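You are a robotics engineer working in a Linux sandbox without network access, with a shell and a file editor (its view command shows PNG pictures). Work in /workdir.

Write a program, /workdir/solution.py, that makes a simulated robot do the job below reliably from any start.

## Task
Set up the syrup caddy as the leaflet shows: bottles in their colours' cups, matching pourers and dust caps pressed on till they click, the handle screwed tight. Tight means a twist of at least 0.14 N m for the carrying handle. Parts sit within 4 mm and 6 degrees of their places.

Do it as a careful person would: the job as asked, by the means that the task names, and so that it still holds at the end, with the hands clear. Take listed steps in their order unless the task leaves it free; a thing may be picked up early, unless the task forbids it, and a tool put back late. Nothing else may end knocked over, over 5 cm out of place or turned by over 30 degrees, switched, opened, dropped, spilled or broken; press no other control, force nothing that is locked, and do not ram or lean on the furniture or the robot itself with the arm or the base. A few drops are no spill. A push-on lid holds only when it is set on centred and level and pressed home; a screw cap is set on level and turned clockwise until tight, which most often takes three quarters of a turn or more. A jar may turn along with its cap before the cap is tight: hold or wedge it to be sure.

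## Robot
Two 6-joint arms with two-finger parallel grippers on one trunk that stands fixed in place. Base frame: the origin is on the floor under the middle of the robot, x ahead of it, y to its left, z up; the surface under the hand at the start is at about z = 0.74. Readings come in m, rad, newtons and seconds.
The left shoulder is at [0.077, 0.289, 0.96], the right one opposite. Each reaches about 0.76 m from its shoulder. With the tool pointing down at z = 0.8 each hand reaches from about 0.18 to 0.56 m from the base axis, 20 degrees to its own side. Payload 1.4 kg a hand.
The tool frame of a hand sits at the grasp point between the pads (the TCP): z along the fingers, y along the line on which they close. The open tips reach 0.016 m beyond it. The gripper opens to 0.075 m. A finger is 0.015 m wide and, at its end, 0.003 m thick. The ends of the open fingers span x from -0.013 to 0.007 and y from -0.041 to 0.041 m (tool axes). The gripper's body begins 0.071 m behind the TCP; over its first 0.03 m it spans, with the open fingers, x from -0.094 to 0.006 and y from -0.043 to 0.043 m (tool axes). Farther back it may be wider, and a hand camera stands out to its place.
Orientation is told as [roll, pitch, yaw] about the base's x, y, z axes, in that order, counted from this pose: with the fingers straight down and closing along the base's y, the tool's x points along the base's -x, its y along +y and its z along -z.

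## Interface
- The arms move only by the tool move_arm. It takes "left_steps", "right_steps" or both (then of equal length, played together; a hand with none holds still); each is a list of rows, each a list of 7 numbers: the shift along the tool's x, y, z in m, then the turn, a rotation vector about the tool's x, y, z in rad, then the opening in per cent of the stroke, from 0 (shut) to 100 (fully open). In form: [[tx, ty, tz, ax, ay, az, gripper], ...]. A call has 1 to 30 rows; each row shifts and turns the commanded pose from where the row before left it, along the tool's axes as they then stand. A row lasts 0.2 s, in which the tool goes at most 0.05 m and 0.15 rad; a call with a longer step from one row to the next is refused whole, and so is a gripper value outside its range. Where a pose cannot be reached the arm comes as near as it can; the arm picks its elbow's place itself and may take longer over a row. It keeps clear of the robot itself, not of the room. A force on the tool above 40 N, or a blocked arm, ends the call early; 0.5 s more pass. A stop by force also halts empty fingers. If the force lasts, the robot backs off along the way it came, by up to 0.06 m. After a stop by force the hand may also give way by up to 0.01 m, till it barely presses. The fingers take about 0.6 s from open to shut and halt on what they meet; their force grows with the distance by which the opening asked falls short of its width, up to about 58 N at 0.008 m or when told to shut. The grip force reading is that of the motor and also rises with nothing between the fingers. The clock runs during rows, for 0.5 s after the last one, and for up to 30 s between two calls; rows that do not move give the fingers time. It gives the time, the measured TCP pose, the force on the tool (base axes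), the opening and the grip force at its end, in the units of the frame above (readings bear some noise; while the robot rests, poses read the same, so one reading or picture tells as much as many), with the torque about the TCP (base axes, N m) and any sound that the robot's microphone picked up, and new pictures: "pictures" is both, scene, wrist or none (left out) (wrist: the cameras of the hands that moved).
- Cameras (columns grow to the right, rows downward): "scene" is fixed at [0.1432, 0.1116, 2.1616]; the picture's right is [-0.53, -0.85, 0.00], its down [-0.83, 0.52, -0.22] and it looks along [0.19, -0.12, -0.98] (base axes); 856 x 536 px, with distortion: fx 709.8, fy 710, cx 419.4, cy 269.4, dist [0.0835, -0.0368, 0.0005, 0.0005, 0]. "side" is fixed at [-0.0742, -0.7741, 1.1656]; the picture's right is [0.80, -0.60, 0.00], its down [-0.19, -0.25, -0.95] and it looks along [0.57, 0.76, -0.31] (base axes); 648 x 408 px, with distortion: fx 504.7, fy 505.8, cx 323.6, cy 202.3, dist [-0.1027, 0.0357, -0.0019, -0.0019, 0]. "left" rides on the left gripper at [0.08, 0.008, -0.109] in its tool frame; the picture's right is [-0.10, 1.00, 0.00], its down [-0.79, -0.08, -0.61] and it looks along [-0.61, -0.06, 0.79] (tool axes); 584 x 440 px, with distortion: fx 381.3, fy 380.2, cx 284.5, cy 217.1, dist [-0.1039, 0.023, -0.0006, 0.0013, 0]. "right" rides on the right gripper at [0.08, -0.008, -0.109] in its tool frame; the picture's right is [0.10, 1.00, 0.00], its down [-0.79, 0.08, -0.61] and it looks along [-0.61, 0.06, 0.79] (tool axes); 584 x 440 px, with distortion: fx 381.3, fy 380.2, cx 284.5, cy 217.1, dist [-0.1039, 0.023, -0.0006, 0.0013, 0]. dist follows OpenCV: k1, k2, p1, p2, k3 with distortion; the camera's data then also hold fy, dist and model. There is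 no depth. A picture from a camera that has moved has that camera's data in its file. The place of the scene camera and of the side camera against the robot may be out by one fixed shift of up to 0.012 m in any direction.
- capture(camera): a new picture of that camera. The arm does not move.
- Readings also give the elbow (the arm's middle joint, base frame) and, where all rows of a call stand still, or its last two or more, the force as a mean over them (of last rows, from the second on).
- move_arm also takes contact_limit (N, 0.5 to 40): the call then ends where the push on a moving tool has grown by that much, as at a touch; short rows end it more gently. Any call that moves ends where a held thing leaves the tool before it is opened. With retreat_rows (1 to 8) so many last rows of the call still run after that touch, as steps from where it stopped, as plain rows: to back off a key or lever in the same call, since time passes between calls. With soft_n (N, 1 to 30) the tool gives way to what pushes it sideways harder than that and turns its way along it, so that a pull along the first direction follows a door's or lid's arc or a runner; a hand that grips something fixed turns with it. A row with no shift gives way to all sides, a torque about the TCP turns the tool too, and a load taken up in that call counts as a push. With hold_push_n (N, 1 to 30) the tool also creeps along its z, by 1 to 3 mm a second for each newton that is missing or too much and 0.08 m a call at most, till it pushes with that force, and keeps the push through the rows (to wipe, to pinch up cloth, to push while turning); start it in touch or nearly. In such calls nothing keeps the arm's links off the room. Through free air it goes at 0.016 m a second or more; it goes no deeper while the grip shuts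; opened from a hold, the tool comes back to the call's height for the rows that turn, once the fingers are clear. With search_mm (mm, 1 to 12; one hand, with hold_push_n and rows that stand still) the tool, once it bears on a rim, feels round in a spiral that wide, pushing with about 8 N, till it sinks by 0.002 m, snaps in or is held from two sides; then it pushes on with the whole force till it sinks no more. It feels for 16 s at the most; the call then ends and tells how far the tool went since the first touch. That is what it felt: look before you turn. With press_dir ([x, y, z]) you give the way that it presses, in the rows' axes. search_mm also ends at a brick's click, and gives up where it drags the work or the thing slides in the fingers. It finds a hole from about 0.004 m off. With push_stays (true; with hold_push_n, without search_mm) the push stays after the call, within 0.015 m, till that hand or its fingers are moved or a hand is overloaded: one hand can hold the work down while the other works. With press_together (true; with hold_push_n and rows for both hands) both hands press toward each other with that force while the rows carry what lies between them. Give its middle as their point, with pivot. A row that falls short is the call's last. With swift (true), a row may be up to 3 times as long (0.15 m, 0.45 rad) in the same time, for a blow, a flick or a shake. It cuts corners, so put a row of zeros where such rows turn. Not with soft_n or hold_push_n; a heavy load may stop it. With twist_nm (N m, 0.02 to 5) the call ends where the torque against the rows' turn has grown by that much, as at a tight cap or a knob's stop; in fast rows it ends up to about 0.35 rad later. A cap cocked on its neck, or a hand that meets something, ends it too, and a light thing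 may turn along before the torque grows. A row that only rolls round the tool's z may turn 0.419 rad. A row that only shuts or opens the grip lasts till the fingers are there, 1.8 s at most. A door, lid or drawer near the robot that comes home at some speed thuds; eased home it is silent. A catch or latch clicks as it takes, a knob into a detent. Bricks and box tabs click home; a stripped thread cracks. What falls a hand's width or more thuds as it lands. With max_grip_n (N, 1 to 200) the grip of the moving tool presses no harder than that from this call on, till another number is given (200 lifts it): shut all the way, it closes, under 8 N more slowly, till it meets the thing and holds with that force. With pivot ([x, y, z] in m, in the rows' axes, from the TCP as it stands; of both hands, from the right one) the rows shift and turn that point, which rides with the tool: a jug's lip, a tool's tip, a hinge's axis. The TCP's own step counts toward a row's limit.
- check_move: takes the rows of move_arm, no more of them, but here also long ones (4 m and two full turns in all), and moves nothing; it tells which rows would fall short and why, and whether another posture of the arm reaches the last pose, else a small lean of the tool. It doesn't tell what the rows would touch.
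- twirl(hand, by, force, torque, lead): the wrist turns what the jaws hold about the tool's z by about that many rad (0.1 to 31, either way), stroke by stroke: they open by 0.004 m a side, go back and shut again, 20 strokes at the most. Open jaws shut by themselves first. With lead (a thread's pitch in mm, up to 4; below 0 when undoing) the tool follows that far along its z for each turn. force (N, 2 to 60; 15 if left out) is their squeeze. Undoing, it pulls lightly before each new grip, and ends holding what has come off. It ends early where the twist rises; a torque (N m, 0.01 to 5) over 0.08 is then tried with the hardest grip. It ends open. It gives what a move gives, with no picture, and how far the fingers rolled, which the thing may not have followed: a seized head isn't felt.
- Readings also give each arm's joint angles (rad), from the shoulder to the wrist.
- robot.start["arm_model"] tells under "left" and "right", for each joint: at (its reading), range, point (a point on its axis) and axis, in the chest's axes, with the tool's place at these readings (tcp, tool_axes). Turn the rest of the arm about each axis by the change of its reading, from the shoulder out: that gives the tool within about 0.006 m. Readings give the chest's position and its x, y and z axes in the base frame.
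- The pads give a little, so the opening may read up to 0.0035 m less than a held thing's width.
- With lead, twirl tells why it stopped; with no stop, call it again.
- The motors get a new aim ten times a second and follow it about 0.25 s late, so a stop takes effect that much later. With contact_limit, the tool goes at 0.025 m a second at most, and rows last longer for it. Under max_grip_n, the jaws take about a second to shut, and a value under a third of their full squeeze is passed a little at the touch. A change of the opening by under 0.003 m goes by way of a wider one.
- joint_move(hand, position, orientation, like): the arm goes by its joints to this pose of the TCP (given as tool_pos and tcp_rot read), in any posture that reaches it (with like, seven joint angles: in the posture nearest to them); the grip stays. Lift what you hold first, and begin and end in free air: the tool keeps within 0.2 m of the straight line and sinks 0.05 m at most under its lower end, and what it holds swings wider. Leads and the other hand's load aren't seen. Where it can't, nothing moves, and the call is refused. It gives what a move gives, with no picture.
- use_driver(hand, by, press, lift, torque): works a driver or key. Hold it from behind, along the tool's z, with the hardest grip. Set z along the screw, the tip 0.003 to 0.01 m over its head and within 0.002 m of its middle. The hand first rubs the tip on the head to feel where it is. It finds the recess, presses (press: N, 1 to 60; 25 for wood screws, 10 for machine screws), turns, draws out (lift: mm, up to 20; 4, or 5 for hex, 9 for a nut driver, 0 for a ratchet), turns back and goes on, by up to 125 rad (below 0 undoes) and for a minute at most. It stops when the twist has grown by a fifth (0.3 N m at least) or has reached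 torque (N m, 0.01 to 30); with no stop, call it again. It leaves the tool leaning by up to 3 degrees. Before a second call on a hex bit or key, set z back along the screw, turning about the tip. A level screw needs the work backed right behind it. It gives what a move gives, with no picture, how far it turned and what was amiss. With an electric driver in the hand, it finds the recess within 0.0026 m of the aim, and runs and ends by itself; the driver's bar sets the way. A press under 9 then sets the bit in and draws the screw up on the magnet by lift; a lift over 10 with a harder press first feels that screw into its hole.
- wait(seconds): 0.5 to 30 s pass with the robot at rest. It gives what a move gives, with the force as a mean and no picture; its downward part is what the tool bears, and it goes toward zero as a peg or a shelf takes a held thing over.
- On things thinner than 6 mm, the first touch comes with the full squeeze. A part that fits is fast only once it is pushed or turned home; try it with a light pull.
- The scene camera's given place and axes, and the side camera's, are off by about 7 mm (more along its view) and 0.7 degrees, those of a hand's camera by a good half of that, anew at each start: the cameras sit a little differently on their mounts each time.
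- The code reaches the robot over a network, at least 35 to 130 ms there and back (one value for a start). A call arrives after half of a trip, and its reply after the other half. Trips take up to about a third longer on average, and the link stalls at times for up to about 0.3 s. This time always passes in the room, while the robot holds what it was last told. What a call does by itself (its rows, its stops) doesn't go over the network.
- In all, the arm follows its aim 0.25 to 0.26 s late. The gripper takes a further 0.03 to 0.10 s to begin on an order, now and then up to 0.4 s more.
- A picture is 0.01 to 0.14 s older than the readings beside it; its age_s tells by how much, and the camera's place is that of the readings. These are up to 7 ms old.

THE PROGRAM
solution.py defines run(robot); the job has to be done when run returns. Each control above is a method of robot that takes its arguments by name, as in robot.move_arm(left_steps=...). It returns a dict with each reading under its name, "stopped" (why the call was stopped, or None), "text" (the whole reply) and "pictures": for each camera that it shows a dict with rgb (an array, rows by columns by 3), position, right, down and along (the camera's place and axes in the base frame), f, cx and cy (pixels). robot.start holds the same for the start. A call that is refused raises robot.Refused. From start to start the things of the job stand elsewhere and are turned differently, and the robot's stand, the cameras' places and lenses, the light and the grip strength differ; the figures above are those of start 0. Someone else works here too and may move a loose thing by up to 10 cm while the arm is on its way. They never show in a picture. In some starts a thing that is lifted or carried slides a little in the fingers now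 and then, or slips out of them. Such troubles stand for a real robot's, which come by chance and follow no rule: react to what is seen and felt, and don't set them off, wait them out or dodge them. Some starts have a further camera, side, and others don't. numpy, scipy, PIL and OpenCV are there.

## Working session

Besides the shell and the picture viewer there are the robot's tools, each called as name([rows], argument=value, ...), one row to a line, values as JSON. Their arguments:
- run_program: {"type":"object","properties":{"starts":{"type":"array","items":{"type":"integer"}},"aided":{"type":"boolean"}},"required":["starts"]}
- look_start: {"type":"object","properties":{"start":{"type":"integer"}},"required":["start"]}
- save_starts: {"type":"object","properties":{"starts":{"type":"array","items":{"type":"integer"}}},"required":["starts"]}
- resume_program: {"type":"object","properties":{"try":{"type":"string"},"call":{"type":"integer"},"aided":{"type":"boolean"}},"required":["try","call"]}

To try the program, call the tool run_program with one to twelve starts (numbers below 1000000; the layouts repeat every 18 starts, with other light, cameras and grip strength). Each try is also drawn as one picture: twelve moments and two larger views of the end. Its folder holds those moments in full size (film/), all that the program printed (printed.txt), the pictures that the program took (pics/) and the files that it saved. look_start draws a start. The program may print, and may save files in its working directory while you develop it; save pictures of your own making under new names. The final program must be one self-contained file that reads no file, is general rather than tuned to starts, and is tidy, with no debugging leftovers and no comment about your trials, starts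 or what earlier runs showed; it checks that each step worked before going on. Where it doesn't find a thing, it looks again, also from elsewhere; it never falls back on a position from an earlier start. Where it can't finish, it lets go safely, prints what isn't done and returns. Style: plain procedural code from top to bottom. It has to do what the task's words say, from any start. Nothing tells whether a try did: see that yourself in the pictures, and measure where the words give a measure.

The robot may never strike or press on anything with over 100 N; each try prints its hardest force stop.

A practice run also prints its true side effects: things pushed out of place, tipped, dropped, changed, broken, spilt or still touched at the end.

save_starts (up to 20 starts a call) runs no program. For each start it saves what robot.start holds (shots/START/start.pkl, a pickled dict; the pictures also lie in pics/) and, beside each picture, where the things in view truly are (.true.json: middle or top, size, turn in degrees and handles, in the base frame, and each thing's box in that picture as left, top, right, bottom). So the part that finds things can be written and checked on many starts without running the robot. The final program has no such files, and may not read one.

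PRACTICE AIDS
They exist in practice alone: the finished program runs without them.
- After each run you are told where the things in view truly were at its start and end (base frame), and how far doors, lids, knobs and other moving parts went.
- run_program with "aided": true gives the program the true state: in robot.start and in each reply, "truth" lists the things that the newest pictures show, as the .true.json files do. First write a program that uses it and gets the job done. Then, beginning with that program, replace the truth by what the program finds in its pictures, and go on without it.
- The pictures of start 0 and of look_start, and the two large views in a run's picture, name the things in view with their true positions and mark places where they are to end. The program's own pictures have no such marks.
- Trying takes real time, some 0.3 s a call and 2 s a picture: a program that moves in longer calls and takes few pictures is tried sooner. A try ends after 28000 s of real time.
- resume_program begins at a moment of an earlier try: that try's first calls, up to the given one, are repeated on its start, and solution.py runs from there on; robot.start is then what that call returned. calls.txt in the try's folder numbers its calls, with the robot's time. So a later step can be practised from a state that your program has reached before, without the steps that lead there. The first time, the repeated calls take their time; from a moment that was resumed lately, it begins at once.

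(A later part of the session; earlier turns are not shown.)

```bash
cd /workdir && cat src/b_vision.py
```

```text
# ---------------------------------------------------------------- pictures

def camera_pose(picture):
    return frame(picture["position"], squared([picture["right"], picture["down"], picture["along"]]))


def make_view(camera, picture):
    """A picture with its colour cast taken out, and its lens."""
    rgb = picture["rgb"].astype(np.float32)
    some = rgb[::4, ::4].reshape(-1, 3)
    top = some.max(1)
    grey = some[(top > np.median(top)) & (top < 250) & (some.min(1) > 0.65 * top)]
    if len(grey) > 50:
        rgb /= np.median(grey / grey.mean(1, keepdims=True), 0)
    return {"camera": camera + " camera", "rgb": rgb, "maps": {},
            "hsv": cv2.cvtColor(cv2.GaussianBlur(rgb, (0, 0), 0.7), cv2.COLOR_RGB2HSV),
            "focal": np.array([picture["f"], picture.get("fy", picture["f"])]),
            "middle": np.array([picture["cx"], picture["cy"]]),
            "lens": np.array(picture.get("dist", np.zeros(5)), float)}


def paint_map(view, paint):
    """For each pixel, from 0 to 1, how much it looks like this paint."""
    if paint not in view["maps"]:
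        low, high, least = PAINTS[paint]
        hue, saturation, value = cv2.split(view["hsv"])
        inside = (high - low) / 2 - abs((hue - (high + low) / 2 + 180) % 360 - 180)
        view["maps"][paint] = (np.clip(0.5 + inside / 6, 0, 1) * np.clip(0.5 + (saturation - least) / 0.2, 0, 1)
                               * np.clip((value * saturation - 4) / 8, 0, 1)).astype(np.float32)
    return view["maps"][paint]


def project(view, points):
    seen = carry(inverse(pose_of(view["camera"])), points)
    depth = np.maximum(seen[..., 2], 0.01)
    x, y = seen[..., 0] / depth, seen[..., 1] / depth
    k1, k2, p1, p2, k3 = view["lens"]
    r = np.minimum(x * x + y * y, 1.5)
    k = 1 + r * (k1 + r * (k2 + r * k3)) + 2 * np.clip(p1 * y + p2 * x, -0.1, 0.1)
    return np.stack([x * k + p2 * r, y * k + p1 * r], -1) * view["focal"] + view["middle"]


def pixel_rates(view, points):
    """For each point, the 2 x 3 change of its pixel with its place."""
    steps = project(view, points[:, None] + 0.01 * MM * np.eye(3)) - project(view, points)[:, None]
    return steps.transpose(0, 2, 1) / (0.01 * MM)


def sample(image, pixels):
    """The image's values at a table (rows by columns by 2) of pixels; zero outside of it."""
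    pixels = np.clip(pixels, -10, 5000).astype(np.float32)
    return cv2.remap(image, pixels[..., 0], pixels[..., 1], cv2.INTER_LINEAR)


def hand_pieces(hand, opening):
    """The hand as convex pieces of eight corners each, in tool axes."""
    def box(xs, ys, zs):
        return np.array([[x, y, z] for z in zs for y in ys for x in xs]) * MM

    pieces = []
    for side in (-1, 1):
        inner = side * opening / MM / 2
        sections = [box([front, 7], [inner, inner + side * thick], [z]) for z, front, thick in FINGER]
        pieces += [np.vstack(pair) for pair in zip(sections, sections[1:])]
    half = max(43, opening / MM / 2 + 26)
    pieces += [box([-94, 8], [-half, half], [-75, -64]), box([-94, 8], [-43, 43], [-98, -75]),
               box([-76, -12], [-31, 31], [-230, -98])]
    lens = NODE[hand + " camera"]["pose"][:3, 3]
    return pieces + [box([-95, 0], [-6, 6], [-20, 0]) + lens, box([-12, 22], [-14, 14], [-24, 12]) + lens]


def open_sight(view):
    """1 where neither the robot nor the picture's border is in the way."""
    height, width = view["rgb"].shape[:2]
    free = np.zeros((height, width), np.uint8)
    free[2:-2, 2:-2] = 1
    eye = inverse(pose_of(view["camera"]))
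    for hand, arm in ARM.items():
        pieces = [carry(pose_of(hand), piece) for piece in hand_pieces(hand, arm["opening"])]
        if view["camera"] == hand + " camera":
            pieces = pieces[:-2]
        for piece in pieces:
            if carry(eye, piece)[:, 2].max() > 0.02:
                corners = np.clip(project(view, piece), -9000, 9000).round().astype(np.int32)
                cv2.fillConvexPoly(free, cv2.convexHull(corners), 0)
    return cv2.erode(free, np.ones((5, 5), np.uint8)).astype(np.float32)


# ---------------------------------------------------------------- outlines

def profile_edges(profile, eye, spacing):
    """Where a turned profile shows an edge from the eye's place.

    Gives runs of radius, height, angle, the edge's direction (out, up, round), the direction
    away from its paint (out, up) and that paint.
    """
    corners = np.array([point[:2] for point in profile]) * MM
    paints = [None] + [point[2] for point in profile[:-1]] + [None]
    along = np.vstack([[0, 0], unit(np.diff(corners, axis=0)), [0, 0]])
    away, bearing = np.hypot(eye[0], eye[1]), np.arctan2(eye[1], eye[0])
    runs = []
    for k, (radius, height) in enumerate(corners):
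        (out0, up0), (out1, up1) = along[k], along[k + 1]
        if radius > 0:
            angles = np.linspace(-np.pi, np.pi, int(max(10, 2 * np.pi * radius / spacing)), endpoint=False)
            before = up0 * (away * np.cos(angles) - radius) - out0 * (eye[2] - height) > 0
            after = up1 * (away * np.cos(angles) - radius) - out1 * (eye[2] - height) > 0
            bulges = out0 * up1 - up0 * out1 >= 0
            for mine, other, side in ((before, after, 0), (after, before, 1)):
                paint = paints[k + side]
                border = paint != "plain" and paints[k + 1 - side] == "plain"
                shown = angles[mine & np.where(other, border, bulges)] + bearing
                runs.append((radius, height, shown, (0, 0, 1), along[k + side] * (1 - 2 * side), paint))
        if up1 > 0.2:
            grazing = (radius + out1 * (eye[2] - height) / up1) / max(away, MM)
            count = int(np.linalg.norm(corners[k + 1] - corners[k]) / spacing)
            if abs(grazing) < 1 and count:
                line = corners[k] + np.outer((np.arange(count) + 0.5) / count, corners[k + 1] - corners[k])
                for side in (-1, 1):
                    shown = np.full(count, bearing + side * np.arccos(grazing))
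                    runs.append((line[:, 0], line[:, 1], shown, (out1, up1, 0), (up1, -out1), paints[k + 1]))
    return [run for run in runs if len(run[2]) and run[5] not in (None, "glass")]


def blocked(profile, eye, points):
    """Which points a turned profile hides from the eye, all in the profile's own frame."""
    corners = np.array([point[:2] for point in profile]) * MM
    rays = points - eye
    a, b, c = (rays[:, :2] ** 2).sum(1), rays[:, :2] @ eye[:2], eye[:2] @ eye[:2]
    near = np.flatnonzero(c - b * b / np.maximum(a, 1e-12) < corners[:, 0].max() ** 2)
    a, b, rise = a[near, None], b[near, None], rays[near, 2:]
    (radius, height), (out, up) = corners[:-1].T, np.diff(corners, axis=0).T
    wide = up * radius + out * (eye[2] - height)
    qa, qb, qc = up ** 2 * a - (out * rise) ** 2 + 1e-30, up ** 2 * b - wide * out * rise, up ** 2 * c - wide ** 2
    square = qb * qb - qa * qc
    end = 1 - MM / np.linalg.norm(rays[near], axis=1, keepdims=True)
    hidden = np.zeros(len(points), bool)
    for sign in (-1, 1):
        t = np.clip((-qb + sign * np.sqrt(np.maximum(square, 0))) / qa, -1, 2)
        reach = np.sqrt(np.maximum(a * t * t + 2 * b * t + c, 0))
        share = ((reach - radius) * out + (eye[2] + t * rise - height) * up) / (out ** 2 + up ** 2)
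        hidden[near] |= ((square > -1e-9 * qb * qb) & (t > 0) & (t < end) & (share >= 0) & (share <= 1)).any(1)
    return hidden


def in_sight(view, points, owners):
    """Which points of some things are in the picture with nothing in front of them."""
    camera, free, owners = pose_of(view["camera"]), open_sight(view), np.broadcast_to(owners, len(points))
    cell = np.clip(project(view, points).round().astype(int), 0, np.array(free.shape[::-1]) - 1)
    shown = (free[cell[:, 1], cell[:, 0]] > 0) & ((points - camera[:3, 3]) @ camera[:3, 2] > 0.04)
    for name in things():
        back = inverse(pose_of(name))
        for profile in SHAPES[NODE[name]["kind"]]:
            tried = shown & ((owners != name) | (profile[0][2] != "glass"))
            shown[tried] = ~blocked(profile, carry(back, camera[:3, 3]), carry(back, points[tried]))
        if NODE[name]["parent"] in ("rack", "sleeve"):
            shown &= (owners != name) | (points[:, 2] > TABLE + RACK_SIZE[2] - MM)
    return shown


def outlines(view):
    """The edge points of all things that should show in a view, as a table of columns."""
    camera = pose_of(view["camera"])
    parts = [(np.zeros((0, 3)),) * 3 + (np.zeros(0, str),) * 2]
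    for name in things():
        pose, node = pose_of(name), NODE[name]
        eye = carry(inverse(pose), camera[:3, 3])
        for profile in SHAPES[node["kind"]]:
            distance = np.linalg.norm(eye - UP * np.clip(eye[2], 0, profile[-1][1] * MM))
            for radius, height, angles, along, away, paint in profile_edges(profile, eye, 4 * distance / view["focal"][0]):
                out = np.c_[np.cos(angles), np.sin(angles)] @ pose[:3, :2].T
                about = np.c_[-np.sin(angles), np.cos(angles)] @ pose[:3, :2].T
                axis = pose[:3, 2]
                parts.append((pose[:3, 3] + (out.T * radius).T + np.outer(height, axis),
                              along[0] * out + along[1] * axis + along[2] * about, away[0] * out + away[1] * axis,
                              np.full(len(out), paint.replace("own", node["colour"])), np.full(len(out), name)))
    point, along, away, paint, owner = (np.concatenate(column) for column in zip(*parts))
    shown = in_sight(view, point, owner)
    rates = pixel_rates(view, point[shown])
    normal = unit(np.einsum("nij,nj->ni", rates, along[shown])) @ [[0, 1], [-1, 0]]
    normal *= np.sign(np.einsum("ni,nij,nj->n", normal, rates, away[shown]))[:, None]
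    pull = np.einsum("ni,nij->nj", normal, rates)
    return {"pixel": project(view, point[shown]), "normal": normal, "paint": paint[shown], "owner": owner[shown],
            "point": point[shown], "rate": np.hstack([pull, np.cross(point[shown], pull)]),
            "coloured": np.isin(paint[shown], list(PAINTS))}


def find_edges(view, edges, reach):
    """How far along its normal each edge point's match lies, and whether it has one."""
    steps = np.arange(-reach - 4, reach + 4.1, 0.5)
    lines = edges["pixel"][:, None] + edges["normal"][:, None] * steps[:, None]
    change = 2 * np.linalg.norm(gaussian_filter1d(sample(view["rgb"], lines), 1.2, axis=1, order=1), axis=2)
    strength = change / 20
    for paint in set(edges["paint"]) & set(PAINTS):
        mine = edges["paint"] == paint
        strength[mine] = -7.5 * gaussian_filter1d(sample(paint_map(view, paint), lines[mine]), 3, axis=1, order=1)
    each = np.arange(len(lines))
    rough = np.argmax(strength * np.exp(-0.5 * (steps / reach) ** 2) * (abs(steps) <= reach), 1)
    best = np.argmax(change * np.exp(-0.5 * ((steps - steps[rough, None]) / 2) ** 4), 1).clip(1, len(steps) - 2)
    low, peak, high = (change[each, best + k] for k in (-1, 0, 1))
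    fine = np.clip(0.25 * (low - high) / np.minimum(low - 2 * peak + high, -1e-6), -0.5, 0.5)
    return steps[best] + fine, strength[each, rough] > 0.35


def find_shift(view, edges, chosen, spread):
    """The shift in the picture that best lays some coloured outlines on their paints."""
    stride = max(2.0, spread / 8)
    steps = np.arange(-np.ceil(3 * spread / stride), np.ceil(3 * spread / stride) + 1) * stride
    shifts = np.stack(np.meshgrid(steps, steps), -1).reshape(-1, 1, 2)
    chosen = np.flatnonzero(chosen)
    chosen, score = chosen[::1 + len(chosen) // 400], 0
    for paint in set(edges["paint"][chosen]):
        mine = chosen[edges["paint"][chosen] == paint]
        soft = cv2.GaussianBlur(paint_map(view, paint), (0, 0), stride)
        for side in (-1, 1):
            probes = edges["pixel"][mine] + side * 1.5 * stride * edges["normal"][mine]
            score = score - side * sample(soft, probes + shifts).sum(1) / len(chosen)
    return shifts[np.argmax(score - 0.01 * (shifts[:, 0] ** 2).sum(1) / spread ** 2), 0]


def evidence(view, edges, misses, weights):
    """What the edges' misses tell about the filter's error terms.

    Each thing's outline may be a little shifted or swollen as a whole without that counting.
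    """
    size, camera = len(FILTER["cov"]), motion_of(view["camera"])
    information, pull = np.zeros((size, size)), np.zeros(size)
    for name in set(edges["owner"][weights > 0]):
        mine = edges["owner"] == name
        table = np.c_[edges["rate"][mine], misses[mine], edges["normal"][mine], np.ones(mine.sum())]
        sums = table.T @ (table * weights[mine, None])
        sums = sums[:7, :7] - sums[:7, 7:] @ np.linalg.solve(sums[7:, 7:] + np.eye(3) / 0.35 ** 2, sums[7:, :7])
        moves = motion_of(name) - camera
        information += moves.T @ sums[:6, :6] @ moves
        pull += moves.T @ sums[:6, 6]
    return information, pull


def pixel_spread(view, edges, cov):
    """How unsure each edge point's place in the picture is."""
    spread, camera = np.zeros(len(edges["owner"])), motion_of(view["camera"])
    for name in set(edges["owner"]):
        mine, moves = edges["owner"] == name, motion_of(name) - camera
        spread[mine] = np.sqrt(abs((edges["rate"][mine] @ (moves @ cov @ moves.T) * edges["rate"][mine]).sum(1)))
    return spread


def match(view):
    """Refines the filter with a view. Gives, for each thing in sight, the share of its outline found."""
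    done, cov, support = np.zeros(len(FILTER["cov"])), FILTER["cov"], {}
    for together in (True, False):
        edges = outlines(view)
        spread = pixel_spread(view, edges, cov)
        bearer = {name: [link for link in lineage(name) if link not in ARM][-1] for name in things()}
        held = np.array([lineage(name)[-1] in ARM for name in edges["owner"]], bool)
        groups = held if together else np.array([bearer[name] for name in edges["owner"]])
        misses, weights = np.zeros(len(spread)), np.zeros(len(spread))
        for group in set(groups[edges["coloured"]]):
            mine = (groups == group) & edges["coloured"]
            doubt = np.percentile(spread[mine], 50 if together else 90)
            if mine.sum() > 10 and (doubt > 3 or done.any()):
                misses[mine] = edges["normal"][mine] @ find_shift(view, edges, mine, np.clip(doubt, 3, 45))
                weights[mine] = 1 / mine.sum() / (9 if together else 2)
        if weights.any():
            done, cov = weigh_in(*evidence(view, edges, misses, weights), done)
    for reach in (9, 6, 4, 2.5, 2.5):
        edges = outlines(view)
        if not len(edges["owner"]):
            break
        misses, found = find_edges(view, edges, reach)
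        found &= edges["coloured"] | (reach < 5)
        weights = found / (1 + (3 * misses / reach) ** 2) / (reach / 2.5) ** 2
        refracted = np.char.endswith(edges["paint"], "syrup")
        weights[refracted] *= 0.03
        support = {}
        for name in set(edges["owner"]):
            mine = edges["owner"] == name
            told = mine & edges["coloured"] & ~refracted
            told = told if told.sum() >= 8 else mine
            if told.sum() >= 8:
                support[name] = np.mean((found & (abs(misses) < 0.6 * reach))[told])
            if support.get(name, 0) < 0.3 and reach < 5:
                weights[mine] = 0
        done, cov = weigh_in(*evidence(view, edges, misses, weights), done)
    FILTER["cov"] = cov
    return support


def match_rod(view, empty=None):
    """Refines the filter with the two edges of the handle's rod. Tells whether they were clear.

    A view from the same place without the rod, if given, takes the background out.
    """
    pose, eye = pose_of("handle"), place_of(view["camera"])
    heights = np.arange(15, 170, 3) * MM
    axis, aside = carry(pose, np.outer(heights, UP)), unit(np.cross(pose[:3, 3] - eye, pose[:3, 2]))
    step, radius = 0.2 * MM, SHAPES["handle"][0][3][0] * MM
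    shown = in_sight(view, axis + (radius + MM) * aside, "handle") & in_sight(view, axis - (radius + MM) * aside, "handle")
    if shown.sum() < 12:
        return False
    heights, axis = heights[shown], axis[shown]
    strip = sample(view["rgb"] - (0 if empty is None else empty["rgb"] * np.median(view["rgb"] / (empty["rgb"] + 1e-3))),
                   project(view, axis[:, None] + np.arange(-200, 201)[:, None] * step * aside))
    change = np.linalg.norm(gaussian_filter1d(gaussian_filter1d(strip, 2, axis=1, order=1), 0.7, axis=0), axis=2)
    change = change / (change + 6)
    ends = np.stack(np.meshgrid(np.arange(-130, 131), np.arange(-90, 91)), -1).reshape(-1, 2)
    share = (heights - heights[0]) / np.ptp(heights)
    middles = 200 + ends @ [1 - share, share]
    scores = [change[np.arange(len(axis)), (middles + side * radius / step).round().astype(int)].mean(1) for side in (-1, 1)]
    score = np.sqrt(scores[0] * scores[1])
    best = np.argmax(score)
    rival = score[abs(ends - ends[best]).min(1) * step > 2 * MM].max()
    note("rod", view["camera"], (ends[best] * step * 1e3).round(1), (heights[[0, -1]] * 1e3).round(), round(score[best], 2), round(rival, 2))  # dbg
    if score[best] < 1.15 * rival + 0.02:
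        return False
    moves = motion_of("handle") - motion_of(view["camera"])
    tell([np.r_[aside, np.cross(point, aside)] @ moves for point in axis[[0, -1]]], ends[best] * step, 0.25 * MM)
    return True


def match_fingertips(view, hand):
    """Finds where a hand's camera sits from the two fingertips. Tells whether they were clear."""
    pose = pose_of(hand)
    tips = carry(pose, [(FINGERTIP + [0, ARM[hand]["opening"] / 2, 0]) * [1, side, 1] for side in (-1, 1)])
    expected, seen = project(view, tips), []
    for pixel, ahead in zip(expected, unit(pixel_rates(view, tips) @ pose[:3, 2])):
        left, top = (pixel - 35).astype(int)
        patch = view["rgb"][top:top + 70, left:left + 70].max(2)
        patch = cv2.resize(patch, None, fx=4, fy=4, interpolation=cv2.INTER_CUBIC)
        dark, light = np.percentile(patch, [2, 60])
        count, labels, stats, _ = cv2.connectedComponentsWithStats((patch < (dark + light) / 2).astype(np.uint8))
        if count < 2 or dark > 0.65 * light:
            return False
        finger = (np.argwhere(labels == 1 + np.argmax(stats[1:, 4]))[:, ::-1] + 0.5) / 4 - 0.5 + [left, top]
        seen.append(finger[finger @ ahead > (finger @ ahead).max() - 3].mean(0))
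    span, wanted = seen[1] - seen[0], expected[1] - expected[0]
    if unit(span) @ unit(wanted) < np.cos(1.5 * DEG) or abs(np.linalg.norm(span) / np.linalg.norm(wanted) - 1) > 0.14:
        return False
    done = np.zeros(len(FILTER["cov"]))
    for _ in range(3):
        pull = pixel_rates(view, tips).reshape(4, 3)
        rates = np.hstack([pull, np.cross(tips.repeat(2, 0), pull)]) @ (motion_of(hand) - motion_of(view["camera"]))
        misses = (seen - project(view, tips)).ravel()
        done, cov = weigh_in(rates.T @ rates / 0.6 ** 2, rates.T @ misses / 0.6 ** 2, done)
        tips, pose = carry(pose_of(hand) @ inverse(pose), tips), pose_of(hand)
    FILTER["cov"] = cov
    return True


# ---------------------------------------------------------------- searching the table

GRID_STEP = 3 * MM
GRID = np.stack(np.meshgrid(np.arange(0.2, 0.86, GRID_STEP), np.arange(-0.68, 0.68, GRID_STEP), TABLE,
                            indexing="ij"), -1)[:, :, 0]


def plan_view(view, paints, height):
    """Where on the grid over the table any of some paints shows at a height."""
    pixels = project(view, GRID + height * UP)
    return cv2.blur(np.max([sample(paint_map(view, paint), pixels) for paint in paints], 0), (2, 2), anchor=(0, 0))


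def find_pattern(layers, yaws, allowed=1):
    """The pose on the table at which layers of (plan view, weight, points) score best, and that score."""
    best = (-np.inf, None)
    for yaw in yaws:
        score = np.zeros(GRID.shape[:2], np.float32)
        for plan, weight, points in layers:
            padded = np.pad(plan * np.float32(weight / len(points)), 70)
            for row, column, _ in (np.array(points) @ turn(yaw * UP).T / GRID_STEP + 70).astype(int):
                score += padded[row:row + score.shape[0], column:column + score.shape[1]]
        score = score * allowed
        cell = np.unravel_index(np.argmax(score), score.shape)
        if score[cell] > best[0]:
            best = (score[cell], frame(GRID[cell], turn(yaw * UP)))
    return best[1], best[0]


def circle(radius, count, middle=(0, 0, 0)):
    return [middle + radius * heading(2 * np.pi * k / count) for k in range(count)]


def tell_colours(view, patches):
    """Gives each of five patches of points its own colour, and how plain the least plain one was."""
    scores = np.array([sample(paint_map(view, colour), project(view, np.array(patches))).mean(1) for colour in COLOURS]).T
    places, colours = linear_sum_assignment(-scores)
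    return [COLOURS[k] for k in colours], scores[places, colours].min()


def find_caddy(view):
    cups = circle(CUP_CIRCLE, 5)
    rings = [circle(25 * MM, 10, cup) for cup in cups]
    coloured = plan_view(view, COLOURS, 40 * MM)
    pose, score = find_pattern([(coloured, 1, np.vstack(rings)), (coloured, -0.5, circle(15 * MM, 5)),
                                (plan_view(view, ["wood"], 22 * MM), 0.5, circle(-85 * MM, 5))],
                               np.arange(0, 72, 3) * DEG)
    colours, plain = tell_colours(view, [carry(raised(pose, 40 * MM), ring) for ring in rings])
    if score < 0.8 or plain < 0.3:
        return False
    add_node("caddy", None, pose, spread_of(15, 0, 0, 4), "caddy")
    for cup, colour in zip(cups, colours):
        add_node(colour + " cup", "caddy", frame(cup + 22 * MM * UP), spread_of(), "cup", colour)
    return True


def rack_slot(kind, column):
    return np.array([(column - 2.5) * RACK_PITCH, RACK_ROWS.get(kind, RACK_ROWS["pourer"]), RACK_HEIGHTS[kind]])


def find_rack(view):
    """The pose of the rack, or None."""
    slots = [rack_slot(kind, column) for kind in RACK_ROWS for column in range(5)]
    half = RACK_SIZE / 2

    def rim(margin):
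        return ([[x, side * (half[1] + margin), 0] for x in np.linspace(-0.14, 0.14, 6) for side in (-1, 1)]
                + [[side * (half[0] + margin), y, 0] for y in (-0.03, 0, 0.03) for side in (-1, 1)])

    wood = plan_view(view, ["wood"], RACK_SIZE[2])
    pose, score = find_pattern([(plan_view(view, COLOURS, 40 * MM), 1, slots), (wood, 1, rim(-8 * MM)),
                                (wood, -1, rim(12 * MM))], np.arange(0, 360, 2) * DEG)
    return pose if score > 0.9 else None


def stock_rack(view, pose):
    """Notes the rack with the parts on it. Tells whether their colours were plain."""
    rows = {kind: tell_colours(view, [carry(raised(pose, height - RACK_HEIGHTS[kind]), circle(radius, 12, rack_slot(kind, column)))
                                      for column in range(5)])
            for kind, radius, height in (("pourer", 11 * MM, 38 * MM), ("cap", 5 * MM, 46 * MM))}
    add_node("rack", None, pose, spread_of(15, 0, 0, 3), "rack")
    for kind, (colours, _) in rows.items():
        for column, colour in enumerate(colours):
            add_node(f"{colour} {kind}", "rack", frame(rack_slot(kind, column)), spread_of(0.7, 0, 0.2), kind, colour)
    add_node("sleeve", "rack", frame(rack_slot("sleeve", 5.09)), spread_of(1), "sleeve")
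    add_node("handle", "sleeve", np.eye(4), spread_of(0.5, 0.5, 1), "handle")
    return min(plain for _, plain in rows.values()) > 0.25


def find_bottle(view, colour):
    allowed = np.linalg.norm(GRID - place_of("caddy"), axis=2) > CADDY_RADIUS + 10 * MM
    top, foot = plan_view(view, [colour + " syrup"], 80 * MM), plan_view(view, [colour + " syrup"], 18 * MM)
    pose, score = find_pattern([(top, 1, circle(13 * MM, 8) + circle(5 * MM, 4)), (foot, 0.25, circle(10 * MM, 6)),
                                (top, -1, circle(36 * MM, 12))], [0], allowed)
    if score > 0.6:
        add_node(colour + " bottle", None, pose, spread_of(12), "bottle", colour)
    return score > 0.6
```

```bash
cd /workdir && cat src/c_motion.py src/d_skills.py src/z_dev.py
```

```text
# ---------------------------------------------------------------- room to move

def held_by(hand):
    return [name for name in things() if hand in lineage(name)]


def hull(hand, opening):
    """Points all over a hand, in tool axes."""
    points = []
    for piece in hand_pieces(hand, opening):
        block = piece.reshape(2, 2, 2, 3)
        for axis in range(3):
            near, far = np.moveaxis(block, axis, 0)
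            block = np.linspace(near, far, 2 + int(abs(far - near).max() / (12 * MM)), axis=axis)
        points.append(block.reshape(-1, 3))
    return np.vstack(points)


def skin(name):
    """Points all over a part, in its own frame."""
    return np.vstack([circle(radius, 12, height * UP) for radius, foot, top in SOLIDS[NODE[name]["kind"]]
                      for height in np.linspace(foot, top, 2 + int((top - foot) / 15))]) * MM


def obstacles(spared=()):
    """The things that no hand holds, each with the inverse of its pose."""
    return [(NODE[name]["kind"], inverse(pose_of(name))) for name in things()
            if name not in spared and lineage(name)[-1] not in ARM]


def clearance(points, around):
    """How near some points come to the table or to any obstacle."""
    least = points[:, 2].min() - TABLE
    points = points[points[:, 2] < max(TABLE + 0.28, points[:, 2].min() + MM)]
    for kind, back in around:
        local = carry(back, points)
        if kind == "rack":
            outside = abs(local - UP * RACK_SIZE[2] / 2) - RACK_SIZE / 2
            least = min(least, (np.linalg.norm(np.maximum(outside, 0), axis=1) + np.minimum(outside.max(1), 0)).min())
        away = np.hypot(local[:, 0], local[:, 1])
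        for radius, foot, top in SOLIDS[kind]:
            if away.min() - radius * MM < least:
                out, over = away - radius * MM, abs(local[:, 2] - (foot + top) * MM / 2) - (top - foot) * MM / 2
                least = min(least, np.where((out > 0) & (over > 0), np.hypot(out, over), np.maximum(out, over)).min())
    return least


def bearing_of(hand, place):
    away = place - ARM[hand]["points"][0]
    return np.arctan2(away[1], away[0])


def reachable(hand, pose):
    return solve_joints(hand, pose) is not None


def drawn_in(hand, pose):
    """The pose, moved toward the shoulder as far as the arm's reach asks for."""
    for _ in range(25):
        if reachable(hand, pose):
            break
        pose = frame(-10 * MM * heading(bearing_of(hand, pose[:3, 3]))) @ pose
    return pose


def between(start, end, step):
    """Poses along the straight way, at most a step apart. A turn counts with a lever of 0.3 m."""
    way = gap(start, end)
    count = int(max(np.linalg.norm(way[:3]), 0.3 * np.linalg.norm(way[3:])) / step) + 1
    return [nudged(start, way * (k + 1) / count) for k in range(count)]


def plan_way(hand, goal):
    """Poses that lead to a goal past everything, with what the hand holds, and no higher than need be."""
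    start, around = pose_of(hand), obstacles()
    points = np.vstack([hull(hand, max(ARM[hand]["opening"], ARM[hand]["grip"]))]
                       + [carry(inverse(start) @ pose_of(name), skin(name)) for name in held_by(hand)])
    ends = [(pose[:3, 3], clearance(carry(pose, points), around)) for pose in (start, goal)]
    best = (-np.inf, None)
    for height in [None] + list(np.arange(max(start[2, 3], goal[2, 3]), TABLE + 0.46, 20 * MM)):
        way = [goal] if height is None else [drawn_in(hand, raised(pose, height - pose[2, 3])) for pose in (start, goal)] + [goal]
        spare = np.inf
        for pose in (pose for pair in zip([start] + way, way) for pose in between(*pair, 15 * MM)):
            wanted = min([18 * MM] + [room - 2 * MM + 0.1 * np.linalg.norm(pose[:3, 3] - end) for end, room in ends])
            spare = min(spare, clearance(carry(pose, points), around) - wanted)
            leaving = len(between(start, pose, 45 * MM)) == 1
            if spare <= best[0] + MM or not (leaving or reachable(hand, pose)):
                break
        else:
            best = (spare, way)
            if spare >= 0:
                break
    note("way", hand, round(best[0] * 1e3, 1), None if best[1] is None else [p[:3, 3].round(3) for p in best[1]])  # dbg
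    if best[0] < -10 * MM:
        raise Trouble("there is no free way")
    return best[1]


# ---------------------------------------------------------------- moving

def command(robot, hand, aims, step=10 * MM, **options):
    """Leads the commanded pose through some poses, a step to a row. Gives the replies' text."""
    arm, rows, text = ARM[hand], [], ""
    for aim in aims + [aims[-1]]:
        for pose in between(arm["aim"], aim, step):
            row = gap(arm["aim"], pose).reshape(2, 3) @ arm["aim"][:3, :3]
            rows.append(row.ravel().tolist() + [100 * arm["grip"] / STROKE])
            arm["aim"] = nudged(arm["aim"], gap(arm["aim"], pose))
    for first in range(0, len(rows), 30):
        reply = robot.move_arm(**{hand + "_steps": rows[first:first + 30]}, **options)
        take_readings(reply)
        text += reply["text"]
        if reply["stopped"]:
            arm["aim"] = arm["read"]
            raise Trouble(f"the {hand} arm stopped: {reply['stopped']}")
    return text


def move(robot, hand, poses, step=10 * MM):
    """Moves the tool through some poses, allowing for the joints' offsets and for its load."""
    aims, weight = [], sum(WEIGHTS.get(NODE[name]["kind"], 0) for name in held_by(hand))
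    for pose in poses:
        joints = solve_joints(hand, pose)
        if joints is None:
            raise Trouble(f"out of the {hand} arm's reach")
        aims.append(forward(hand, joints + weight * forward(hand, joints)[1][2] / JOINT_STIFFNESS)[0])
    return command(robot, hand, aims, step)


def travel(robot, hand, goal):
    move(robot, hand, plan_way(hand, goal), 25 * MM if held_by(hand) else 40 * MM)


def shift(robot, hand, way, about=None):
    """Moves the commanded pose by a shift and by a turn about some point."""
    pivot = frame(ARM[hand]["aim"][:3, 3] + (0 if about is None else about - place_of(hand)))
    return command(robot, hand, [nudged(pivot, way) @ inverse(pivot) @ ARM[hand]["aim"]], 5 * MM)


def settle(robot, hand, goal, point, tolerance):
    """Corrects what friction leaves over, till a point of the tool is where the goal has it."""
    for _ in range(7):
        miss = gap(pose_of(hand) @ frame(point), goal @ frame(point))
        if np.linalg.norm(miss * [1, 1, 0.5, 0.03, 0.03, 0.01]) < tolerance:
            break
        if np.linalg.norm(miss[:3]) > 15 * MM:
            raise Trouble(f"something holds the {hand} hand off")
        shift(robot, hand, 0.8 * miss, carry(pose_of(hand), point))
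    note("settled", _, (miss * 1e3).round(1))  # dbg


def set_grip(robot, hand, opening, force=200):
    ARM[hand]["grip"] = opening
    return command(robot, hand, [ARM[hand]["aim"]], max_grip_n=force)


def take_view(robot, camera):
    return make_view(camera, robot.capture(camera=camera)["pictures"][camera])


def look(robot, camera):
    return match(take_view(robot, camera))


def park(robot, hand):
    travel(robot, hand, tool_pose([0.25, 0.42 * HANDS[hand], 1.03], 0, 20 * DEG))


# ---------------------------------------------------------------- taking and setting down

PAD = np.array([3, 0, 11]) * MM
# How each part is gripped: the pads' height on it, its width there and the opening around it (mm), the force (N).
GRIPS = {"cup": (11, 54, 75, 30), "bottle": (64, 44, 64, 200), "pourer": (39, 9, 32, 200),
         "cap": (14, 16, 34, 200), "handle": (188, 33, 58, 200)}
# Where each part sits on the one under it, and how far above that place they first touch (mm).
SEATS = {"bottle": (0, 22), "pourer": (102.2, 20), "cap": (51.4, 19), "handle": (24.1, 11.5)}


def grip_pose(name, pose, yaw, lean):
    return tool_pose(carry(pose, GRIPS[NODE[name]["kind"]][0] * MM * UP), yaw, lean) @ frame(-PAD)


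def best_yaw(hand, name, pose, lean, rise, spared):
    """How good the best way is to hold a part at a pose with this lean, and its yaw."""
    points, around = hull(hand, GRIPS[NODE[name]["kind"]][2] * MM), obstacles(spared)
    best = (-np.inf, None)
    for swing in sorted(np.arange(-60, 61, 6) * DEG, key=abs):
        yaw = bearing_of(hand, pose[:3, 3]) + swing
        tool, cost = grip_pose(name, pose, yaw, lean), 6 * MM * abs(swing)
        if best[0] >= 18 * MM - cost:
            break
        if reachable(hand, tool) and reachable(hand, raised(tool, rise)):
            room = min(clearance(carry(tool, points), around), 18 * MM)
            best = max(best, (room - cost, yaw), key=lambda pair: pair[0])
    return best


def choose_lean(hand, name, stops, spared):
    """The lean that suits all (pose, rise) stops of a part, its yaw at each, and how good that is."""
    best = (None, None, -np.inf)
    for lean in np.array([25, 20, 30, 35, 40, 45, 50]) * DEG:
        cost = 12 * MM * abs(lean - 25 * DEG)
        if best[2] < 18 * MM - cost:
            scores, yaws = zip(*[best_yaw(hand, name, pose, lean, rise, spared) for pose, rise in stops])
            best = max(best, (lean, yaws, min(scores) - cost), key=lambda choice: choice[2])
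    note("lean", name, None if best[0] is None else (round(best[0] / DEG), (np.array(best[1]) / DEG).round(), round(best[2] * 1e3, 1)))  # dbg
    return best


def centre_in_fingers(hand, name):
    """Tells the filter that the part's axis runs midway between the pads."""
    point = carry(pose_of(name), GRIPS[NODE[name]["kind"]][0] * MM * UP)
    across = pose_of(hand)[:3, 1]
    rates = np.r_[across, np.cross(point, across)] @ (motion_of(name) - motion_of(hand))
    tell([rates], [across @ (place_of(hand) - point)], 0.5 * MM)


def seize(robot, hand, name, yaw, lean):
    """Goes to a part by sight and grips it."""
    height, width, opening, force = GRIPS[NODE[name]["kind"]]
    ARM[hand]["grip"] = opening * MM
    travel(robot, hand, drawn_in(hand, raised(grip_pose(name, pose_of(name), yaw, lean) @ frame(-50 * MM * UP), 30 * MM)))
    look(robot, hand)
    vs_truth(name)  # dbg
    move(robot, hand, [raised(grip_pose(name, pose_of(name), yaw, lean), h * MM) for h in (15, 2)])
    look(robot, hand)
    vs_truth(name)  # dbg
    settle(robot, hand, grip_pose(name, pose_of(name), yaw, lean), PAD, 1 * MM)
    set_grip(robot, hand, 0, force)
    note("gripped", name, ARM[hand]["opening"], (gap(grip_pose(name, pose_of(name), yaw, lean), pose_of(hand)) * 1e3).round(1))  # dbg
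    if abs(ARM[hand]["opening"] - (width - 1.5) * MM) > 4 * MM:
        raise Trouble(f"the fingers missed the {name}")


def take(robot, hand, name, yaw, lean, rise):
    seize(robot, hand, name, yaw, lean)
    attach(name, hand)
    move(robot, hand, [raised(pose_of(hand), rise)], 8 * MM)
    loosen(name, spread_of(1, 0.7, 2), pose_of(name) @ frame(GRIPS[NODE[name]["kind"]][0] * MM * UP))
    centre_in_fingers(hand, name)
    look(robot, hand)
    vs_truth(name)  # dbg


def holding_pose(hand, name, target, yaw):
    """The tool's pose that puts the held part at a target, with the fingers pointing along a yaw."""
    part, tool = pose_of(name), pose_of(hand)
    axes = turn(np.cross(part[:3, 2], target[:3, 2])) @ tool[:3, :3]
    axes = turn(target[:3, 2] * (yaw + np.pi / 2 - np.arctan2(axes[1, 1], axes[0, 1]))) @ axes
    return frame(target[:3, 3], axes) @ frame(-NODE[name]["pose"][:3, 3])


def give(hand, point, force):
    """How far the command must lie from the tool for a point of it to push with a force."""
    pose, moves = forward(hand, ARM[hand]["joints"])
    return moves @ (moves.T @ np.r_[force, np.cross(point - place_of(hand), force)] / JOINT_STIFFNESS)


def lower(robot, hand, name, seat, yaw, most):
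    """Lowers the held part along a seat's axis till it bears with some force. Gives its height over the seat."""
    arm, text, axis = ARM[hand], "", seat[:3, 2]
    free, push = arm["force"], 0
    for _ in range(40):
        before = carry(inverse(seat), place_of(name))[2]
        tip = frame(NODE[name]["pose"][:3, 3])
        miss = gap(pose_of(hand) @ tip, holding_pose(hand, name, seat @ frame(before * UP), yaw) @ tip)
        if push > 2.5:
            text += shift(robot, hand, 0.4 * miss + give(hand, place_of(name), -2 * axis))
        else:
            text += shift(robot, hand, 0.5 * miss - np.r_[(1.5 if before > 7 * MM else 1) * MM * axis, 0, 0, 0], place_of(name))
        push = (arm["force"] - free) @ axis
        note("  lower", (carry(inverse(seat), place_of(name)) * 1e3).round(1), "tilt %.1f" % (tilt(pose_of(name)) / DEG), "F", (arm["force"] - free).round(1), "lag", (gap(arm["read"], arm["aim"]) * 1e3).round(1), arm["opening"])  # dbg
        if push > most or "snap" in text:
            break
    return "snap" in text


def let_go(robot, hand, name, parent):
    arm = ARM[hand]
    command(robot, hand, [arm["read"]])
    attach(name, parent)
    set_grip(robot, hand, GRIPS[NODE[name]["kind"]][2] * MM)
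    loosen(name, spread_of(1, 1, 1.5))
    move(robot, hand, [raised(pose_of(hand), 15 * MM), drawn_in(hand, raised(pose_of(hand) @ frame(-40 * MM * UP), 30 * MM))])


def fit(robot, hand, name, under, most):
    kind = NODE[name]["kind"]
    height, depth = np.array(SEATS[kind]) * MM

    def seat():
        return pose_of(under) @ frame(height * UP)

    rise = 30 * MM
    lean, yaws, score = choose_lean(hand, name, [(pose_of(name), rise + 10 * MM), (seat(), depth + 25 * MM)], lineage(name) + lineage(under))
    take(robot, hand, name, yaws[0], lean, rise)
    travel(robot, hand, holding_pose(hand, name, raised(seat(), depth + 18 * MM), yaws[1]))
    look(robot, hand)
    vs_truth(name, under)  # dbg
    if hand == "right":
        look(robot, "left")
        vs_truth(name, under)  # dbg
    move(robot, hand, [holding_pose(hand, name, raised(seat(), depth + 5 * MM), yaws[1])])
    look(robot, hand)
    vs_truth(name, under)  # dbg
    if hand == "right":
        look(robot, "left")
        vs_truth(name, under)  # dbg
    settle(robot, hand, holding_pose(hand, name, raised(seat(), depth + 3 * MM), yaws[1]), NODE[name]["pose"][:3, 3], 0.7 * MM)
    lower(robot, hand, name, seat(), yaws[1], most)
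    look(robot, hand)  # dbg
    vs_truth(name, under)  # dbg
    let_go(robot, hand, name, under)
    look(robot, hand)
    vs_truth(name, under)  # dbg
    if hand == "right":
        look(robot, "left")
        vs_truth(name, under)  # dbg
    note("RESULT", name, (gap(seat(), pose_of(name))[:3] * 1e3).round(1), round(tilt(pose_of(name)) / DEG, 1))  # dbg


def survey(robot):
    view = take_view(robot, "scene")
    find_caddy(view)
    stock_rack(view, find_rack(view))
    for colour in COLOURS:
        find_bottle(view, colour)
    match(view)


def slide_caddy(robot, spot):
    hand = "right"
    way = spot - place_of("caddy")
    cup = max((colour + " cup" for colour in COLOURS), key=lambda name: place_of(name) @ way)
    lean, yaws, score = choose_lean(hand, cup, [(pose_of(cup), 20 * MM)], lineage(cup))
    seize(robot, hand, cup, yaws[0], lean)
    start = place_of(hand)
    way = spot - place_of("caddy")
    move(robot, hand, [frame(way) @ pose_of(hand)], 8 * MM)
    command(robot, hand, [ARM[hand]["read"]])
    NODE["caddy"]["pose"] = frame((place_of(hand) - start) * [1, 1, 0]) @ pose_of("caddy")
    loosen("caddy", spread_of(3, 0, 0, 4), pose_of(cup))
    set_grip(robot, hand, STROKE)
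    move(robot, hand, [raised(pose_of(hand), 30 * MM), raised(pose_of(hand) @ frame(-30 * MM * UP), 60 * MM)])
    look(robot, hand)
    vs_truth("caddy")  # dbg


# ---------------------------------------------------------------- dev tail
import pickle as _pk, zlib as _zl, time as _tm, traceback as _tb, os as _os
np.set_printoptions(suppress=True, linewidth=220)
_D = {"n": 0, "truth": {}, "txt": None, "log": None, "pic": None}


def note(*a):
    if _D["txt"]:
        print(_D["n"], *a, file=_D["txt"], flush=True)


def _tname(n):
    return {'caddy': 'syrup caddy base'}.get(n, n.replace('bottle', 'syrup bottle').replace('cap', 'dust cap'))


def _state():
    return _zl.compress(_pk.dumps((ARM, NODE, FILTER)), 1)


def checkpoint(tag):
    note("CHECKPOINT", tag)
    open(f"cp_{_D['n']}.bin", "wb").write(_state())


def restore(path):
    for t, s in zip((ARM, NODE, FILTER), _pk.loads(_zl.decompress(open(path, "rb").read()))):
        t.clear(); t.update(s)
    _D["n"] = int(path.split("_")[-1][:-4])


def vs_truth(*names):
    out = []
    for n in names:
        t = _D["truth"].get(_tname(n))
        if t and n in NODE:
            mid = {"caddy": 22, "bottle": 61, "pourer": 35, "cap": 12.4}[NODE[n]["kind"]]
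            out.append(f"{n} true {(np.array(t['centre']) * 1e3).astype(int)} tilt {t['tilt']} est-true {((carry(pose_of(n), [0, 0, mid * MM]) - t['centre']) * 1e3).round(1)} est tilt {tilt(pose_of(n)) / DEG:.1f}")
    note("   TRUTH", " | ".join(out))


class _Log:
    def __init__(s, robot):
        s.r, s.start, s.Refused = robot, robot.start, robot.Refused
        _D["txt"], _D["log"] = open("notes.txt", "w"), open("log.pkl", "wb")
        _pk.dump(dict(n=0, name="start", out=robot.start), _D["log"])

    def __getattr__(s, name):
        fn = getattr(s.r, name)

        def g(**kw):
            out = fn(**kw)
            _D["n"] += 1
            o = dict(out)
            o["pictures"] = {c: {**p, "rgb": cv2.imencode(".png", p["rgb"])[1]} for c, p in out.get("pictures", {}).items()}
            if out.get("pictures"):
                _D["truth"] = {t["name"]: t for t in out.get("truth") or []}
            _pk.dump(dict(n=_D["n"], name=name, kw=kw, out=o, aim={h: ARM[h].get("aim") for h in ARM},
                          state=_state() if out.get("pictures") else None), _D["log"])
            _D["log"].flush()
            extra = [l for l in out["text"].split("\n") if any(w in l.lower() for w in ("click", "thud", "crack", "sound", "heard", "stopped", "short"))]
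            if extra or out.get("stopped"):
                note("   !!", out.get("stopped"), extra)
            return out
        return g


_match = match


def match(view, *a, **k):
    t = _tm.process_time()
    sup = _match(view, *a, **k)
    note("   look", view["camera"][:5], "%.1fs" % (_tm.process_time() - t), " ".join(f"{n[0] if ' ' in n else ''}{n.split()[-1][:3].capitalize()}{min(9, int(x * 10))}" for n, x in sorted(sup.items(), key=lambda p: p[0].split()[::-1])))
    return sup


_run = globals().get("run")


def run(robot):
    robot = _Log(robot)
    t = _tm.time()
    try:
        globals().get("experiment", _run)(robot)
    except Exception:
        note(_tb.format_exc())
        print(_tb.format_exc()[-700:])
    note("END real %.0f s cpu %.0f s" % (_tm.time() - t, _tm.process_time()))
```

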